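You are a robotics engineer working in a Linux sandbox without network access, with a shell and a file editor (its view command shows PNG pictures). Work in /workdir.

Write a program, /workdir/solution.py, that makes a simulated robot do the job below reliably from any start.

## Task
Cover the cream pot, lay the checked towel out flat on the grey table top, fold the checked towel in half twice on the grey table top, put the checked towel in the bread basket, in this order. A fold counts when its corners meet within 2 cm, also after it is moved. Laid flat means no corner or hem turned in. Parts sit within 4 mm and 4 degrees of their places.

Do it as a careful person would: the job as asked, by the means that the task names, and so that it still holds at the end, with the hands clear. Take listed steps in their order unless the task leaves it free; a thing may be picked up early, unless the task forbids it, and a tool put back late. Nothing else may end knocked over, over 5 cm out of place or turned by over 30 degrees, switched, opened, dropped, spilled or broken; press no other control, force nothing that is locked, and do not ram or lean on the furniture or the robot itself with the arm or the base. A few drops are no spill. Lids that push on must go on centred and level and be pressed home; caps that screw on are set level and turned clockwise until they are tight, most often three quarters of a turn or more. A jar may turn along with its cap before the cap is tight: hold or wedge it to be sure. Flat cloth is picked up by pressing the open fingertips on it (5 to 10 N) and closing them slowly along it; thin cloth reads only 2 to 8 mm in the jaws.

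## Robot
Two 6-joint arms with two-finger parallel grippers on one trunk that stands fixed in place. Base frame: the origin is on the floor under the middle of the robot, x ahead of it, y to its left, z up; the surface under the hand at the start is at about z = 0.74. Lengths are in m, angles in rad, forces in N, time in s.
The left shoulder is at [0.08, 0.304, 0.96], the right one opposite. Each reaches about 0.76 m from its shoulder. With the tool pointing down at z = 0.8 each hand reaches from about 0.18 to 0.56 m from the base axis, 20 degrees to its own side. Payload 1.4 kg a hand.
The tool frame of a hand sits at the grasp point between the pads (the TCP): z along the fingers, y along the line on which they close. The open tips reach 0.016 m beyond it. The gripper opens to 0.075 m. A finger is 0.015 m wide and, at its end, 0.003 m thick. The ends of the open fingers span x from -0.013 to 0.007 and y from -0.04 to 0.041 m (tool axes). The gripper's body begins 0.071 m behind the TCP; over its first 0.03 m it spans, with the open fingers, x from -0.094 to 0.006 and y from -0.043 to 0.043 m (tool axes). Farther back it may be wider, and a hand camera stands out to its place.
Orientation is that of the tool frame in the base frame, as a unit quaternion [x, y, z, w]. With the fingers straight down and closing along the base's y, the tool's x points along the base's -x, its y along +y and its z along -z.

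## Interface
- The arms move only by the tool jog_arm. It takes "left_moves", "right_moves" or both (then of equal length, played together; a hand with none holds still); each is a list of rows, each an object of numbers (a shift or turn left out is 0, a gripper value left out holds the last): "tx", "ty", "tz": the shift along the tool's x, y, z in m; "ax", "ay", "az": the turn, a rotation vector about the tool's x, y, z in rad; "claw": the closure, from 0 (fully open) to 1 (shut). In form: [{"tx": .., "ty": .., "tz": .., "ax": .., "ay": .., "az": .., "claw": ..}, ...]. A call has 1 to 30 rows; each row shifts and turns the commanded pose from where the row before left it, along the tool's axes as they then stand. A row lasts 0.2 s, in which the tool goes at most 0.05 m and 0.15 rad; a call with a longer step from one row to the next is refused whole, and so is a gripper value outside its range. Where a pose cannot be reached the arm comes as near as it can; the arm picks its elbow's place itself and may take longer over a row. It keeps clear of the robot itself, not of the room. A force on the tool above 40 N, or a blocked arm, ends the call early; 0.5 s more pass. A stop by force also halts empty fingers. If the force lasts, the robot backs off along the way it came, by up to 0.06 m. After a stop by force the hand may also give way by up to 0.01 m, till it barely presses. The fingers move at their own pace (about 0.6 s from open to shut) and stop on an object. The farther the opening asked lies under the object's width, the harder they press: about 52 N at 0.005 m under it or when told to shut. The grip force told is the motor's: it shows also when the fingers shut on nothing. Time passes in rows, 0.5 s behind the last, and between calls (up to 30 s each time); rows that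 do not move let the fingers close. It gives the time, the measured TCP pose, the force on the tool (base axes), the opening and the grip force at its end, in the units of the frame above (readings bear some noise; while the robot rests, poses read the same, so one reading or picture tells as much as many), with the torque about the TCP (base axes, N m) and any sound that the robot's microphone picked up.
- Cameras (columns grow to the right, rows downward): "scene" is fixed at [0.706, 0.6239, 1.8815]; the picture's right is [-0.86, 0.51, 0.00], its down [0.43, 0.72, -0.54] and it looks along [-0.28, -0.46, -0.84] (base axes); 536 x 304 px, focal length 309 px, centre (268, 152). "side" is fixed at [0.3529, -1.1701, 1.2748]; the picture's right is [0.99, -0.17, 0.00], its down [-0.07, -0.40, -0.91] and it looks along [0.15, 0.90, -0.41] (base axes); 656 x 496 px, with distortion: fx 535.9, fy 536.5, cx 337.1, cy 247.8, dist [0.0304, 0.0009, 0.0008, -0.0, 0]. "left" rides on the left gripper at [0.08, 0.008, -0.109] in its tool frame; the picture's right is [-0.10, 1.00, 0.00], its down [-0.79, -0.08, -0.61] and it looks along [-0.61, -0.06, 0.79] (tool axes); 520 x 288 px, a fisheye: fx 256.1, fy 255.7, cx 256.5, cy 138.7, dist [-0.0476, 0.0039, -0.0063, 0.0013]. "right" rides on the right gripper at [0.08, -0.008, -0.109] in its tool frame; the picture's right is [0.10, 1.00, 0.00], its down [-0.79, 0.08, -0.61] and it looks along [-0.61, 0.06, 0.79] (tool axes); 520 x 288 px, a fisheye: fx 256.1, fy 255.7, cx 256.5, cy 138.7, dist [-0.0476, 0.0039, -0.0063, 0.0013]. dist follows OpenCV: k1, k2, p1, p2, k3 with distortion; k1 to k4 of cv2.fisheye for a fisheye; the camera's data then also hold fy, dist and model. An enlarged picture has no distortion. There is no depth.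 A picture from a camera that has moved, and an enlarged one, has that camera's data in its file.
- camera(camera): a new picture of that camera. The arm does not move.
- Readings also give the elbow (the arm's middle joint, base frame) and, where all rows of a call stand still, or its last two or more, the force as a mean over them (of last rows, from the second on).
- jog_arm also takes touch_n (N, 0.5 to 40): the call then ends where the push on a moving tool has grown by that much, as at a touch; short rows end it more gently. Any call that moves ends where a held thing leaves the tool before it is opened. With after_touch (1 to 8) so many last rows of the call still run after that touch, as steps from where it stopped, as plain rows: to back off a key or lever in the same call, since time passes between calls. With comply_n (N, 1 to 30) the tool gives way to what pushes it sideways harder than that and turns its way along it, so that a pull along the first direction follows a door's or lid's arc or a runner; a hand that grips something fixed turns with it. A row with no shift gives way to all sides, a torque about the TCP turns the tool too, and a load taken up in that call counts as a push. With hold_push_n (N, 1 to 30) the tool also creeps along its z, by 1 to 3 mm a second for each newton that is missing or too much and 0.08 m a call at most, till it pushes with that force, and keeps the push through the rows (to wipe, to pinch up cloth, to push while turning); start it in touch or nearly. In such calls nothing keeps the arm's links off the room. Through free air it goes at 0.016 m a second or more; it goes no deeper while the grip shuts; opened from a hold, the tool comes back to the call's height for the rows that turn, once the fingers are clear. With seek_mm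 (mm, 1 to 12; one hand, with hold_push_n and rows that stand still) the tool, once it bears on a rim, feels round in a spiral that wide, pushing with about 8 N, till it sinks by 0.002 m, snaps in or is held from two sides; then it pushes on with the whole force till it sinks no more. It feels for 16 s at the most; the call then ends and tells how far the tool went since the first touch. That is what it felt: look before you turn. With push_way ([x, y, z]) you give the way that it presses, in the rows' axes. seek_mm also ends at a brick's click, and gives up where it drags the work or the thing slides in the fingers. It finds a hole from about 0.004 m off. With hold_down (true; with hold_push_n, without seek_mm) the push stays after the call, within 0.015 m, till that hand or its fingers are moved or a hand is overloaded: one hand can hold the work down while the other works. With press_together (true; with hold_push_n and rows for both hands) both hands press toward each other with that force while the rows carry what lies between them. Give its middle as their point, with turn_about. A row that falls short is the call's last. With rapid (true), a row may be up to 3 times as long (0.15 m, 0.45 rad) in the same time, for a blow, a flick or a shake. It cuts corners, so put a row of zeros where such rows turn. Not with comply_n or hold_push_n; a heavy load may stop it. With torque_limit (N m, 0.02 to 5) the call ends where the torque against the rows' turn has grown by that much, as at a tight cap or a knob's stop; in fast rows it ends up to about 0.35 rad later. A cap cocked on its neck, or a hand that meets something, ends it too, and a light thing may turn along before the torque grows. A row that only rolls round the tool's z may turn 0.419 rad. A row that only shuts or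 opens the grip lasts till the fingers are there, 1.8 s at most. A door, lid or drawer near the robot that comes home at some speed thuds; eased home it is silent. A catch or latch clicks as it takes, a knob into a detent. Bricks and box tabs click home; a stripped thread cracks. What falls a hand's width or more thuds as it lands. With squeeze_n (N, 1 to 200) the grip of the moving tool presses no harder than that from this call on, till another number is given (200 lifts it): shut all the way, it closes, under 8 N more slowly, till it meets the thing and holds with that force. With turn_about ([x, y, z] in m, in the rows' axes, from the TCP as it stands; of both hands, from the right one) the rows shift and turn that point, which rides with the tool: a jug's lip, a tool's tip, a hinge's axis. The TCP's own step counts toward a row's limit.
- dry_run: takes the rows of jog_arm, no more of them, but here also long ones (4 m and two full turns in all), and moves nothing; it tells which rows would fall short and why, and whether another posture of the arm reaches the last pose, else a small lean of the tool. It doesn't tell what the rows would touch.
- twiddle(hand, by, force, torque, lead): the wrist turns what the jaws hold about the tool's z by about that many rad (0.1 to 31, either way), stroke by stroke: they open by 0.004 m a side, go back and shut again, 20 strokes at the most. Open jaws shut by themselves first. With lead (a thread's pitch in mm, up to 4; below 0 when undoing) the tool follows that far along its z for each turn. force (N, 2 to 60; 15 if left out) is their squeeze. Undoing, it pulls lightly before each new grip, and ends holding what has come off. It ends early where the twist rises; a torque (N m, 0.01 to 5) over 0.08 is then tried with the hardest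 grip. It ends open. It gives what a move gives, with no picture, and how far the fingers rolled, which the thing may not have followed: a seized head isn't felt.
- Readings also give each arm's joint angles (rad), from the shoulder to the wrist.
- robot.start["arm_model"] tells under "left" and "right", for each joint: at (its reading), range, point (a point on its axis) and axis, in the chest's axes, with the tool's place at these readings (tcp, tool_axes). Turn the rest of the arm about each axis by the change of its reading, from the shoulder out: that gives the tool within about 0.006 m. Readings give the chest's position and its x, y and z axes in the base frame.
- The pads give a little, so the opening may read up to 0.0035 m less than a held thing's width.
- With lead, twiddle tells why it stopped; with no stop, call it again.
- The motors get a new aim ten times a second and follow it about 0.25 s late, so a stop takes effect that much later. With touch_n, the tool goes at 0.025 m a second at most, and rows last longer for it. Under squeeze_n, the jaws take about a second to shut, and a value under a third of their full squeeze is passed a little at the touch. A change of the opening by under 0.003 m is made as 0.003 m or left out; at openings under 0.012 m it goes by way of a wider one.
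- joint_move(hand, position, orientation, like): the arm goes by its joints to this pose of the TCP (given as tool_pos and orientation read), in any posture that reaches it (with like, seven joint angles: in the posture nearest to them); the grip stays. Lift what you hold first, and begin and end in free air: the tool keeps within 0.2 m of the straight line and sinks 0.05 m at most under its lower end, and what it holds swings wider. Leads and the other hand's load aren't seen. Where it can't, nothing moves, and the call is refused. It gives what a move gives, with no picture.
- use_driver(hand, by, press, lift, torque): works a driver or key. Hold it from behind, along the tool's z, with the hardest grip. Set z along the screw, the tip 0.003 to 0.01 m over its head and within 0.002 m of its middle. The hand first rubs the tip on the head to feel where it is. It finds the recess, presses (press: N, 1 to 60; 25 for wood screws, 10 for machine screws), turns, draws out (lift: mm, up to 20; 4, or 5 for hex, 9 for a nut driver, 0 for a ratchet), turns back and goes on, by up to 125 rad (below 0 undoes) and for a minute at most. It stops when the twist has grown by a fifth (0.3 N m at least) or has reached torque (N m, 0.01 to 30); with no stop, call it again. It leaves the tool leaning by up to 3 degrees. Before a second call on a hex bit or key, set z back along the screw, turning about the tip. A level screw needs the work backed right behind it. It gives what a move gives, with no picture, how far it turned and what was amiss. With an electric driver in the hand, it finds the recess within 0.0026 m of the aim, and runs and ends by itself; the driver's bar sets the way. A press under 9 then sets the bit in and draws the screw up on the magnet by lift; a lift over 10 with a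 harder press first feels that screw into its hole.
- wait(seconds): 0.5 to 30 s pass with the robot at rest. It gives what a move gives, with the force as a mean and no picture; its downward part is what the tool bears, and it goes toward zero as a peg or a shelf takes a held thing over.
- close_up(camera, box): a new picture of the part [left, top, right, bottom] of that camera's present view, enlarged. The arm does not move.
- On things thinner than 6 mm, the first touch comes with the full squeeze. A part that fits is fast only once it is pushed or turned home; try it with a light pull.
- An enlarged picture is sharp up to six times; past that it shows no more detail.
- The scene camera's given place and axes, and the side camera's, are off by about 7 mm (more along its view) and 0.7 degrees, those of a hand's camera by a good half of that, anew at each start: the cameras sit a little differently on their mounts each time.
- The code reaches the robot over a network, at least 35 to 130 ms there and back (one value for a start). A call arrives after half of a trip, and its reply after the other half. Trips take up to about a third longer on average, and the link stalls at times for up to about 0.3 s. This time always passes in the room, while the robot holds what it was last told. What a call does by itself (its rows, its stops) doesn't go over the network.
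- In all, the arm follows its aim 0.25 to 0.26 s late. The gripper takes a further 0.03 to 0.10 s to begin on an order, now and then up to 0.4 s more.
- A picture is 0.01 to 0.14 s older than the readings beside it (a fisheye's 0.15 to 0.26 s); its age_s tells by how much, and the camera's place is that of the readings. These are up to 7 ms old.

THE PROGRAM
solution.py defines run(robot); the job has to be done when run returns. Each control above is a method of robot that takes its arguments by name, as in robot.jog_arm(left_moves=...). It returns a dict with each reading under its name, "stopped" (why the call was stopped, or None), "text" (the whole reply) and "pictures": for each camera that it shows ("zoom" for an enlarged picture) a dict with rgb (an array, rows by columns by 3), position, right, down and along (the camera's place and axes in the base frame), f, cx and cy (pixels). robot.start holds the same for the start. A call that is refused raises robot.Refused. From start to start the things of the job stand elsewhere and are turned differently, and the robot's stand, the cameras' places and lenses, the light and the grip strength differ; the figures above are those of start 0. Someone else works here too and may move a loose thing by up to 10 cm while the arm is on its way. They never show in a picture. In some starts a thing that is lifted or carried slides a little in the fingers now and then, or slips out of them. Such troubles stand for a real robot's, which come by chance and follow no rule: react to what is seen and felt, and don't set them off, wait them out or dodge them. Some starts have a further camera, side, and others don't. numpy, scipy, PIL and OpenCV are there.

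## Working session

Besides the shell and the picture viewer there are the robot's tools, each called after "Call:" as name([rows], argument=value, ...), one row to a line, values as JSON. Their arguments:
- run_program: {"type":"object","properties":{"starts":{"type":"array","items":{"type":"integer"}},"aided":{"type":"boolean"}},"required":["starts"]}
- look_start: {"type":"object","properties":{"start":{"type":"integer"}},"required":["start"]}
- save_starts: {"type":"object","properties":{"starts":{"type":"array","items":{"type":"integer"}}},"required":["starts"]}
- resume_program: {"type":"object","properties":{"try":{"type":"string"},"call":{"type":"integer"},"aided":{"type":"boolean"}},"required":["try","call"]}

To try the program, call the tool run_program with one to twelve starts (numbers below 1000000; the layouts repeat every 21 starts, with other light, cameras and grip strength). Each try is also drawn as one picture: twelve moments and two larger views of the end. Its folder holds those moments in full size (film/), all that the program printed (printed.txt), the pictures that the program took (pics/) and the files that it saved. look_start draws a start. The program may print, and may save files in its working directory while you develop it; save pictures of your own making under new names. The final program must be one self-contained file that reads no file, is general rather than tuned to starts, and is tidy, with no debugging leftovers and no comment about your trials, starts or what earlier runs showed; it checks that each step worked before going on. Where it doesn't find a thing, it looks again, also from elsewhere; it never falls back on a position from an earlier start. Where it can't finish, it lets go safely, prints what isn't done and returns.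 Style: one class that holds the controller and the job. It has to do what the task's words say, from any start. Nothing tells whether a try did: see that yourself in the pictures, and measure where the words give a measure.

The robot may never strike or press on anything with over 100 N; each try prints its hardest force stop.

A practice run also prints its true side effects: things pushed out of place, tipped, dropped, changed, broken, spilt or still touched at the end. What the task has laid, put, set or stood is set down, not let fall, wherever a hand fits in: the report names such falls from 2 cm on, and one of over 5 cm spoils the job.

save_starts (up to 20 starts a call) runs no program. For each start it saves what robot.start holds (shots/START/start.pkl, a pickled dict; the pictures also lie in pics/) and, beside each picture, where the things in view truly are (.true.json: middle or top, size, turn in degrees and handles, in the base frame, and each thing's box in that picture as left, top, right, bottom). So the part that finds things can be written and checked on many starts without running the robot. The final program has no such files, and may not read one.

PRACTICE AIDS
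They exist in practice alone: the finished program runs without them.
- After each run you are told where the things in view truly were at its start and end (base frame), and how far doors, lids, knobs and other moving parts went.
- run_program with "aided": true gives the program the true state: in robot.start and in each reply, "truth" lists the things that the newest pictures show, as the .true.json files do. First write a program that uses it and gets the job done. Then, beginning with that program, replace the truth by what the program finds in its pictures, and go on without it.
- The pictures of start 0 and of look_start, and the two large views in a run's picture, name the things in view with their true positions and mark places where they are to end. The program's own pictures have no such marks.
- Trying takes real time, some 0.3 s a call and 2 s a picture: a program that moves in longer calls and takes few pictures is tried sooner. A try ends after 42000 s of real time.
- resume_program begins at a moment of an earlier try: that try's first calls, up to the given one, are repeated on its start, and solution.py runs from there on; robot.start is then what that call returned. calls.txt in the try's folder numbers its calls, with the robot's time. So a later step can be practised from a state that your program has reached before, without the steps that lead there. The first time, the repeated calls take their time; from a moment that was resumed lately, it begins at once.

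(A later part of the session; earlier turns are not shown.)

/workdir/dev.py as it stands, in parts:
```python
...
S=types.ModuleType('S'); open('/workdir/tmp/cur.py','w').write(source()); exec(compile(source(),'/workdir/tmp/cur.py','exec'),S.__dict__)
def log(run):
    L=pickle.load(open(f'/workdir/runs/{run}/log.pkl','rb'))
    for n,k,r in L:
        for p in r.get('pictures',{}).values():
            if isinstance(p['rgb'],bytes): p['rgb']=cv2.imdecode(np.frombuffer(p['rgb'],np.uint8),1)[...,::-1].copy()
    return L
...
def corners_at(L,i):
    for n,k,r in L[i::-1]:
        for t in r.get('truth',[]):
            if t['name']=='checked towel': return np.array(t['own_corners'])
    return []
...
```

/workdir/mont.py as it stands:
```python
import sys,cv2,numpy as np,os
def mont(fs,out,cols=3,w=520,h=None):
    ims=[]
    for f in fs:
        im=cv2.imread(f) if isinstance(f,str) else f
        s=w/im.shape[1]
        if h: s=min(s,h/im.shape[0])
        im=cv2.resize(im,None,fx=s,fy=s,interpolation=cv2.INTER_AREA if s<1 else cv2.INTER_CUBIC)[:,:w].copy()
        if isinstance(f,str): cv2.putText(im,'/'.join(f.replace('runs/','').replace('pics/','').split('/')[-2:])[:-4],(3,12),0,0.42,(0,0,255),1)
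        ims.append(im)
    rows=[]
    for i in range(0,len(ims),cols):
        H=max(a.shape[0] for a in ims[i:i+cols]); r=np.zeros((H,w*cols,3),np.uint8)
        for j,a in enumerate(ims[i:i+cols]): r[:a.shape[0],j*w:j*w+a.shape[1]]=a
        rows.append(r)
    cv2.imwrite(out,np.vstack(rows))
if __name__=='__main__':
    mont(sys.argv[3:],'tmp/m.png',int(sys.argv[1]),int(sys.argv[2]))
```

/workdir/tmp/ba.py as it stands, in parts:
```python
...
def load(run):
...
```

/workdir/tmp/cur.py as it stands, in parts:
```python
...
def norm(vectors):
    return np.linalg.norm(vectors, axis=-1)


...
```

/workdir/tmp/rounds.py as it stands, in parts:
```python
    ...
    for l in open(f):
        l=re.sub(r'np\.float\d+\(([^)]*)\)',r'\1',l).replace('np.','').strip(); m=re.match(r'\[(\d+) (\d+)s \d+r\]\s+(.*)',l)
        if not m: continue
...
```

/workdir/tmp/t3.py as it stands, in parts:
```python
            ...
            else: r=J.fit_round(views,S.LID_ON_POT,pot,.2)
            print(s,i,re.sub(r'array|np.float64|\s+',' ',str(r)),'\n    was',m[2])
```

View /workdir/tmp/m.png

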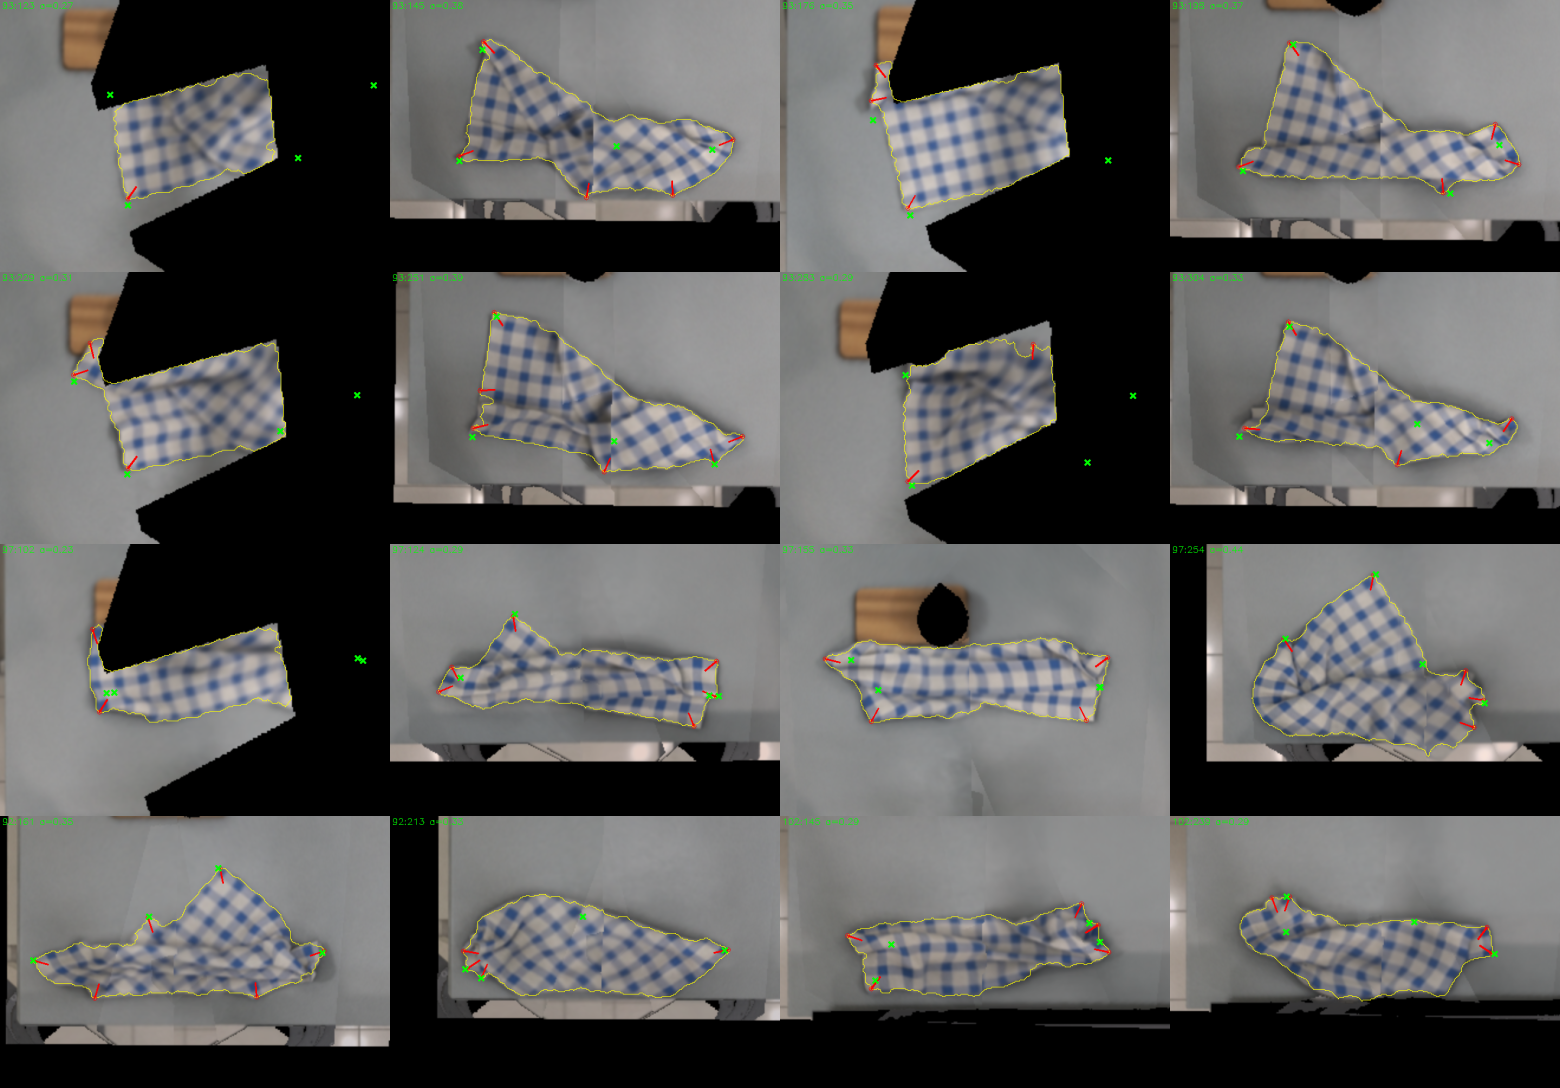

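```bash
cd /workdir && export OMP_NUM_THREADS=1 && cat > tmp/a8.py <<'E'
import sys,re; sys.path.insert(0,'.')
from dev import *
tw=lambda r:next((t for t in r.get('truth',[]) if t['name']=='checked towel'),None)
rows=[]
for run in sys.argv[1:]:
  for f in sorted(glob.glob(f'runs/{run}_*/log.pkl')):
    L=pickle.load(open(f,'rb')); kind='seen'; held=None; lines=open(f[:-7]+'out.txt').read().replace('np.float64','').split('\n')
    for q,l in enumerate(lines):
        m=re.match(r'\[(\d+) (\d+)s \d+r\]\s+(.*)',l)
        if not m: continue
        i,x=int(m[1]),m[3]
        if x.startswith('ROUND'): kind='hem' if not x.split(' ',2)[2].startswith('[]') else 'any'; held=None
        if x.startswith('pinched') and kind=='any' and held is None: kind='heap'
        if x.startswith('shot tail'): kind='tailH' if kind=='heap' else 'tailC'
        if x.startswith('shot apex'): kind='apex'
        m=re.match(r'corner (\w+) \[\s*(\S+)\s+(\S+)\s*\] (\S+)',x)
        if m:
            t=next(tw(L[j][2]) for j in range(i,0,-1) if tw(L[j][2])); C=np.array(t['own_corners']); d=S.norm(C[:,:2]-[float(m[2]),float(m[3])]); o=d.argsort()
            op=next((re.search(r'0\.\d+',z.split('pinched')[1])[0] for z in lines[q+1:q+2] if 'pinched' in z),'-')
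            rows.append((kind,f[5:-8].replace('_start',':'),i,m[1][0],float(m[4]),round(d[o[0]]*1000),round(d[o[1]]*1000),int(o[0]),op,held)); held=(int(o[0]),round(d[o[0]]*1000))
for k in ('any','tailH','tailC','apex'):
    print(k); print(*[f'{r[1][1:]}@{r[2]}{r[3]} lk{r[4]:.2f} d{r[5]}/{r[6]} c{r[7]} w{r[8][3:]} prev{r[9]}' for r in sorted(rows,key=lambda r:r[4]) if r[0]==k],sep='\n')
h=[r for r in rows if r[0]=='hem']; print('hem',len(h),[(r[1][1:],r[2],r[4],r[5],r[6]) for r in h if r[5]>20 or r[6]<50])
E
python3 tmp/a8.py 024 028 | sed 's/prevNone//' | paste -sd' ' | sed 's/ \(tail.\|apex\|hem\) /\n\n\1\n/g' | fold -w 4000
```

```text
any 24:76@133r lk-0.97 d11/162 c2 w039  28:97@75l lk0.04 d7/127 c3 w02  24:76@95l lk0.05 d5/129 c3 w023  24:75@150l lk0.38 d20/122 c2 w024  28:93@148l lk0.42 d6/186 c2 w029  24:71@170l lk0.51 d4/186 c2 w018  28:93@201l lk0.62 d7/230 c1 w036  24:68@149l lk0.67 d9/164 c2 w024  28:92@216r lk0.67 d5/252 c3 w019  24:76@242l lk0.68 d64/269 c0 w039  24:69@132l lk0.71 d8/165 c1 w02  28:92@270l lk0.77 d6/218 c1 w019  28:88@137r lk0.79 d8/167 c0 w023  28:92@164r lk0.81 d4/142 c3 w029  24:78@206r lk0.84 d1/91 c3 w027  28:93@254l lk0.84 d5/210 c1 w017  28:93@307l lk0.85 d6/209 c1 w016  28:97@257l lk0.86 d4/170 c0 w023  24:68@260l lk0.87 d7/177 c2 w028  28:90@166l lk0.87 d4/245 c3 w026  24:68@205l lk0.88 d3/221 c2 w028 

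tailH
28:102@259r lk-1.15 d4/93 c0 w043  24:75@295r lk-0.74 d93/140 c0 w027  24:64@237r lk-0.64 d0/116 c3 w03  24:81@92r lk-0.48 d6/59 c0 w023  24:72@95r lk-0.46 d3/142 c3 w023  28:89@166r lk-0.46 d11/158 c1 w032  28:92@378l lk-0.38 d10/62 c2 w026  24:65@91r lk-0.24 d6/75 c0 w029  28:90@127r lk-0.22 d8/255 c0 w031  28:97@343r lk-0.19 d115/194 c1 w026  28:92@345l lk-0.16 d6/101 c0 w  28:99@129r lk-0.11 d13/105 c0 w026  24:63@293r lk-0.09 d2/66 c0 w036  28:88@95r lk0.00 d52/222 c3 w023  28:90@225r lk0.00 d8/143 c1 w022  28:92@109r lk0.00 d91/101 c0 w026  28:93@95r lk0.00 d52/172 c3 w02  24:69@94r lk0.12 d10/174 c0 w031  24:63@222r lk0.25 d8/197 c0 w017  28:102@190r lk0.25 d37/60 c3 w031  28:84@92r lk0.33 d2/118 c0 w023  24:64@93r lk0.37 d1/166 c0 w018  24:67@93r lk0.44 d4/175 c3 w036  28:102@112r lk0.45 d35/127 c0 w034  28:85@91r lk0.51 d17/92 c0 w028  28:97@205r lk0.54 d7/122 c1 w033  24:71@95r lk0.55 d1/101 c0 w046  24:81@180r lk0.55 d4/145 c0 w022  28:88@194l lk0.57 d7/88 c3 w022  28:89@92r lk0.62 d2/169 c0 w024  24:78@91r lk0.69 d5/160 c0 w029  28:99@97r lk0.71 d5/200 c0 w  28:86@90r lk0.72 d6/100 c0 w027  24:63@92r lk0.73 d4/172 c0 w025  24:75@94r lk0.73 d5/134 c0 w022  28:96@91r lk0.74 d4/225 c0 w032  24:68@93r lk0.82 d2/129 c0 w028 

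tailC
24:75@308l lk-1.11 d7/93 c2 w022 prev(0, 93) 28:90@140l lk-1.09 d80/205 c2 w024 prev(0, 8) 28:97@270r lk-0.93 d22/89 c2 w026 prev(0, 4) 24:69@107l lk-0.78 d80/197 c2 w035 prev(0, 10) 28:89@180l lk-0.68 d6/67 c3 w014 prev(1, 11) 24:76@108r lk-0.62 d92/115 c2 w02 prev(3, 5) 24:71@109l lk-0.56 d4/51 c2 w032 prev(0, 1) 28:102@126l lk-0.48 d77/133 c2 w037 prev(0, 35) 24:81@193l lk-0.47 d44/123 c2 w041 prev(0, 4) 28:93@161r lk-0.43 d118/161 c0 w026 prev(2, 6) 24:64@251l lk-0.36 d31/105 c1 w021 prev(3, 0) 24:64@107l lk-0.35 d67/132 c2 w023 prev(0, 1) 24:71@183r lk-0.31 d52/203 c0 w025 prev(2, 4) 24:76@255r lk-0.30 d3/70 c2 w027 prev(0, 64) 28:85@104l lk-0.28 d17/139 c2 w022 prev(0, 17) 28:92@229l lk-0.17 d4/101 c1 w051 prev(3, 5) 28:102@203l lk-0.12 d70/148 c1 w037 prev(3, 37) 28:92@284r lk-0.11 d158/166 c0 w038 prev(1, 6) 28:88@150l lk-0.02 d88/187 c2 w034 prev(0, 8) 24:63@306l lk0.00 d79/156 c2 w025 prev(0, 2) 24:67@106l lk0.00 d52/210 c1 w027 prev(3, 4) 24:68@162r lk0.00 d60/142 c0 w046 prev(2, 9) 24:76@147l lk0.00 d40/60 c0 w027 prev(2, 11) 28:88@207r lk0.00 d6/253 c1 w019 prev(3, 7) 28:93@268r lk0.00 d98/163 c3 w049 prev(1, 5) 24:81@106l lk0.01 d6/83 c2 w033 prev(0, 6) 24:68@218r lk0.04 d2/210 c0 w028 prev(2, 3) 28:93@214r lk0.04 d67/113 c3 w039 prev(1, 7) 24:78@219l lk0.05 d5/269 c1 w029 prev(3, 1) 28:97@218l lk0.08 d73/178 c3 w02 prev(1, 7) 28:97@357l lk0.10 d33/81 c3 w026 prev(1, 115) 24:75@163r lk0.15 d104/184 c0 w049 prev(2, 20) 28:90@180r lk0.18 d31/140 c1 w037 prev(3, 4) 24:69@146r lk0.20 d8/207 c0 w027 prev(1, 8) 28:93@109l lk0.21 d4/175 c1 w032 prev(3, 52) 28:92@177l lk0.31 d84/214 c1 w032 prev(3, 4) 28:96@104l lk0.45 d9/179 c2 w026 prev(0, 4) 28:88@107l lk0.46 d6/249 c1 w022 prev(3, 52) 28:92@392r lk0.47 d1/128 c0 w032 prev(2, 10) 24:72@108l lk0.49 d54/171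 c1 w04 prev(3, 3) 24:75@108l lk0.49 d7/209 c2 w024 prev(0, 5) 28:97@88r lk0.50 d6/8 c1 w04 prev(3, 7) 24:78@104l lk0.53 d3/179 c2 w048 prev(0, 5) 24:68@106l lk0.57 d4/247 c2 w024 prev(0, 2) 28:89@105l lk0.63 d85/117 c2 w035 prev(0, 2) 24:63@234l lk0.67 d3/147 c2 w023 prev(0, 8) 28:99@143l lk0.67 d6/183 c2 w026 prev(0, 13) 28:90@239l lk0.69 d4/209 c3 w018 prev(1, 8) 28:102@272l lk0.70 d90/201 c2 w062 prev(0, 4) 28:84@105l lk0.72 d2/158 c2 w029 prev(0, 2) 28:92@123l lk0.72 d1/239 c2 w022 prev(0, 91) 28:93@320r lk0.73 d55/148 c3 w023 prev(1, 6) 28:86@104l lk0.79 d10/201 c2 w023 prev(0, 6) 24:63@105l lk0.81 d28/182 c2 w034 prev(0, 4) 24:65@104l lk0.81 d3/175 c2 w024 prev(0, 6) 24:68@273r lk0.81 d60/141 c0 w046 prev(2, 7)

apex
28:102@289l lk-1.82 d4/99 c1 w019 prev(2, 90) 24:63@252l lk-1.10 d36/173 c1 w025 prev(2, 3) 24:63@141l lk-0.80 d40/171 c2 w036 prev(2, 25) 24:81@272l lk-0.77 d89/112 c2 w028 prev(2, 88) 24:63@159l lk-0.76 d60/162 c2 w023 prev(2, 40) 28:92@141l lk-0.70 d71/145 c2 w019 prev(2, 1) 24:63@178l lk-0.64 d62/159 c2 w023 prev(2, 60) 28:92@194l lk-0.63 d34/161 c2 w099 prev(1, 84) 24:81@232l lk-0.61 d88/125 c2 w021 prev(2, 73) 24:64@126l lk-0.55 d27/150 c1 w023 prev(2, 67) 24:78@141l lk-0.52 d8/177 c2 w02 prev(2, 8) 24:81@212l lk-0.29 d73/164 c2 w021 prev(2, 44) 24:78@159l lk-0.26 d8/197 c2 w021 prev(2, 8) 28:97@287l lk-0.25 d38/294 c3 w023 prev(2, 22) 24:81@252l lk-0.18 d88/110 c2 w026 prev(2, 88) 24:63@342l lk-0.08 d8/168 c2 w019 prev(2, 12) 24:75@253l lk-0.06 d13/175 c1 w027 prev(2, 23) 24:68@291l lk-0.03 d5/47 c1 w038 prev(0, 60) 24:78@177l lk0.00 d20/183 c1 w022 prev(2, 8) 28:102@220l lk0.00 d22/76 c2 w034 prev(1, 70) 28:89@122l lk0.00 d96/254 c3 w024 prev(2, 85) 28:97@235l lk0.00 d76/83 c3 w023 prev(3, 73) 24:78@123l lk0.03 d8/182 c2 w021 prev(2, 3) 24:65@121l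 lk0.05 d30/207 c1 w022 prev(2, 3) 24:76@273l lk0.08 d56/65 c3 w043 prev(2, 3) 24:71@127l lk0.11 d14/152 c2 w032 prev(2, 4) 24:75@326l lk0.15 d13/169 c2 w prev(2, 7) 24:63@360l lk0.18 d5/174 c2 w025 prev(2, 8) 24:63@378l lk0.24 d3/174 c2 w025 prev(2, 5) 24:63@123l lk0.41 d25/179 c2 w023 prev(2, 28) 24:75@234l lk0.49 d23/90 c2 w026 prev(0, 81) 24:76@293l lk0.51 d3/167 c3 w02 prev(3, 56) 28:93@232l lk0.53 d4/177 c2 w025 prev(3, 67) 28:97@105l lk0.53 d37/44 c3 w02 prev(1, 6) 24:63@324l lk0.62 d12/182 c2 w025 prev(2, 79) 24:78@238l lk0.63 d3/161 c2 w021 prev(1, 5) 28:84@122l lk0.63 d5/202 c1 w023 prev(2, 2) 24:67@125l lk0.64 d6/86 c1 w023 prev(1, 52) 24:75@126l lk0.68 d8/179 c1 w022 prev(2, 7) 24:68@125l lk0.70 d6/188 c1 w024 prev(2, 4) 28:93@179l lk0.70 d4/167 c1 w022 prev(0, 118) 28:99@160l lk0.70 d7/180 c1 w023 prev(2, 6) 28:85@121l lk0.74 d7/247 c1 w022 prev(2, 17) 24:67@143l lk0.76 d7/145 c2 w023 prev(1, 6) 28:86@121l lk0.76 d3/187 c1 w02 prev(2, 10) 28:89@198l lk0.76 d2/212 c0 w024 prev(3, 6) 28:90@256l lk0.76 d5/199 c0 w03 prev(3, 4) 28:92@410l lk0.76 d3/207 c1 w022 prev(0, 1) 24:71@146l lk0.77 d4/190 c1 w021 prev(2, 14) 28:88@224l lk0.78 d5/173 c0 w023 prev(1, 6) 28:93@355l lk0.78 d4/182 c1 w02 prev(2, 6) 28:93@338l lk0.79 d6/155 c2 w023 prev(3, 55) 28:97@374l lk0.81 d3/241 c0 w026 prev(3, 33) 24:68@236l lk0.82 d7/201 c1 w021 prev(0, 2) 24:75@182l lk0.83 d9/164 c1 w015 prev(0, 104) 28:93@285l lk0.84 d4/185 c2 w029 prev(3, 98) 28:97@304l lk0.84 d2/206 c0 w026 prev(3, 38) 28:93@126l lk0.85 d3/187 c2 w029 prev(1, 4) 28:92@247l lk0.86 d5/123 c2 w026 prev(1, 4) 28:92@301l lk0.86 d4/169 c2 w032 prev(0, 158) 28:96@121l lk0.86 d5/187 c1 w022 prev(2, 9) 24:68@181l lk0.87 d6/142 c1 w021 prev(0, 60) 24:71@202l lk0.87 d4/161 c1 w02 prev(0, 52)

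hem
147 [('24:67', 207, 0.53, 35, 98), ('24:75', 215, 0.1, 81, 212), ('24:76', 178, -0.19, 58, 108), ('24:78', 261, 0.75, 70, 255), ('24:78', 269, 0.64, 98, 209), ('28:102', 147, 0.15, 31, 65), ('28:102', 155, 0.33, 84, 104), ('28:86', 182, -0.06, 24, 177), ('28:96', 373, 0.0, 25, 309), ('28:97', 126, 0.6, 55, 56), ('28:97', 135, 0.47, 41, 179), ('28:97', 157, 0.27, 48, 49), ('28:97', 166, 0.32, 49, 104), ('28:99', 241, 0.2, 60, 254), ('28:99', 249, -0.8, 69, 253)]
```

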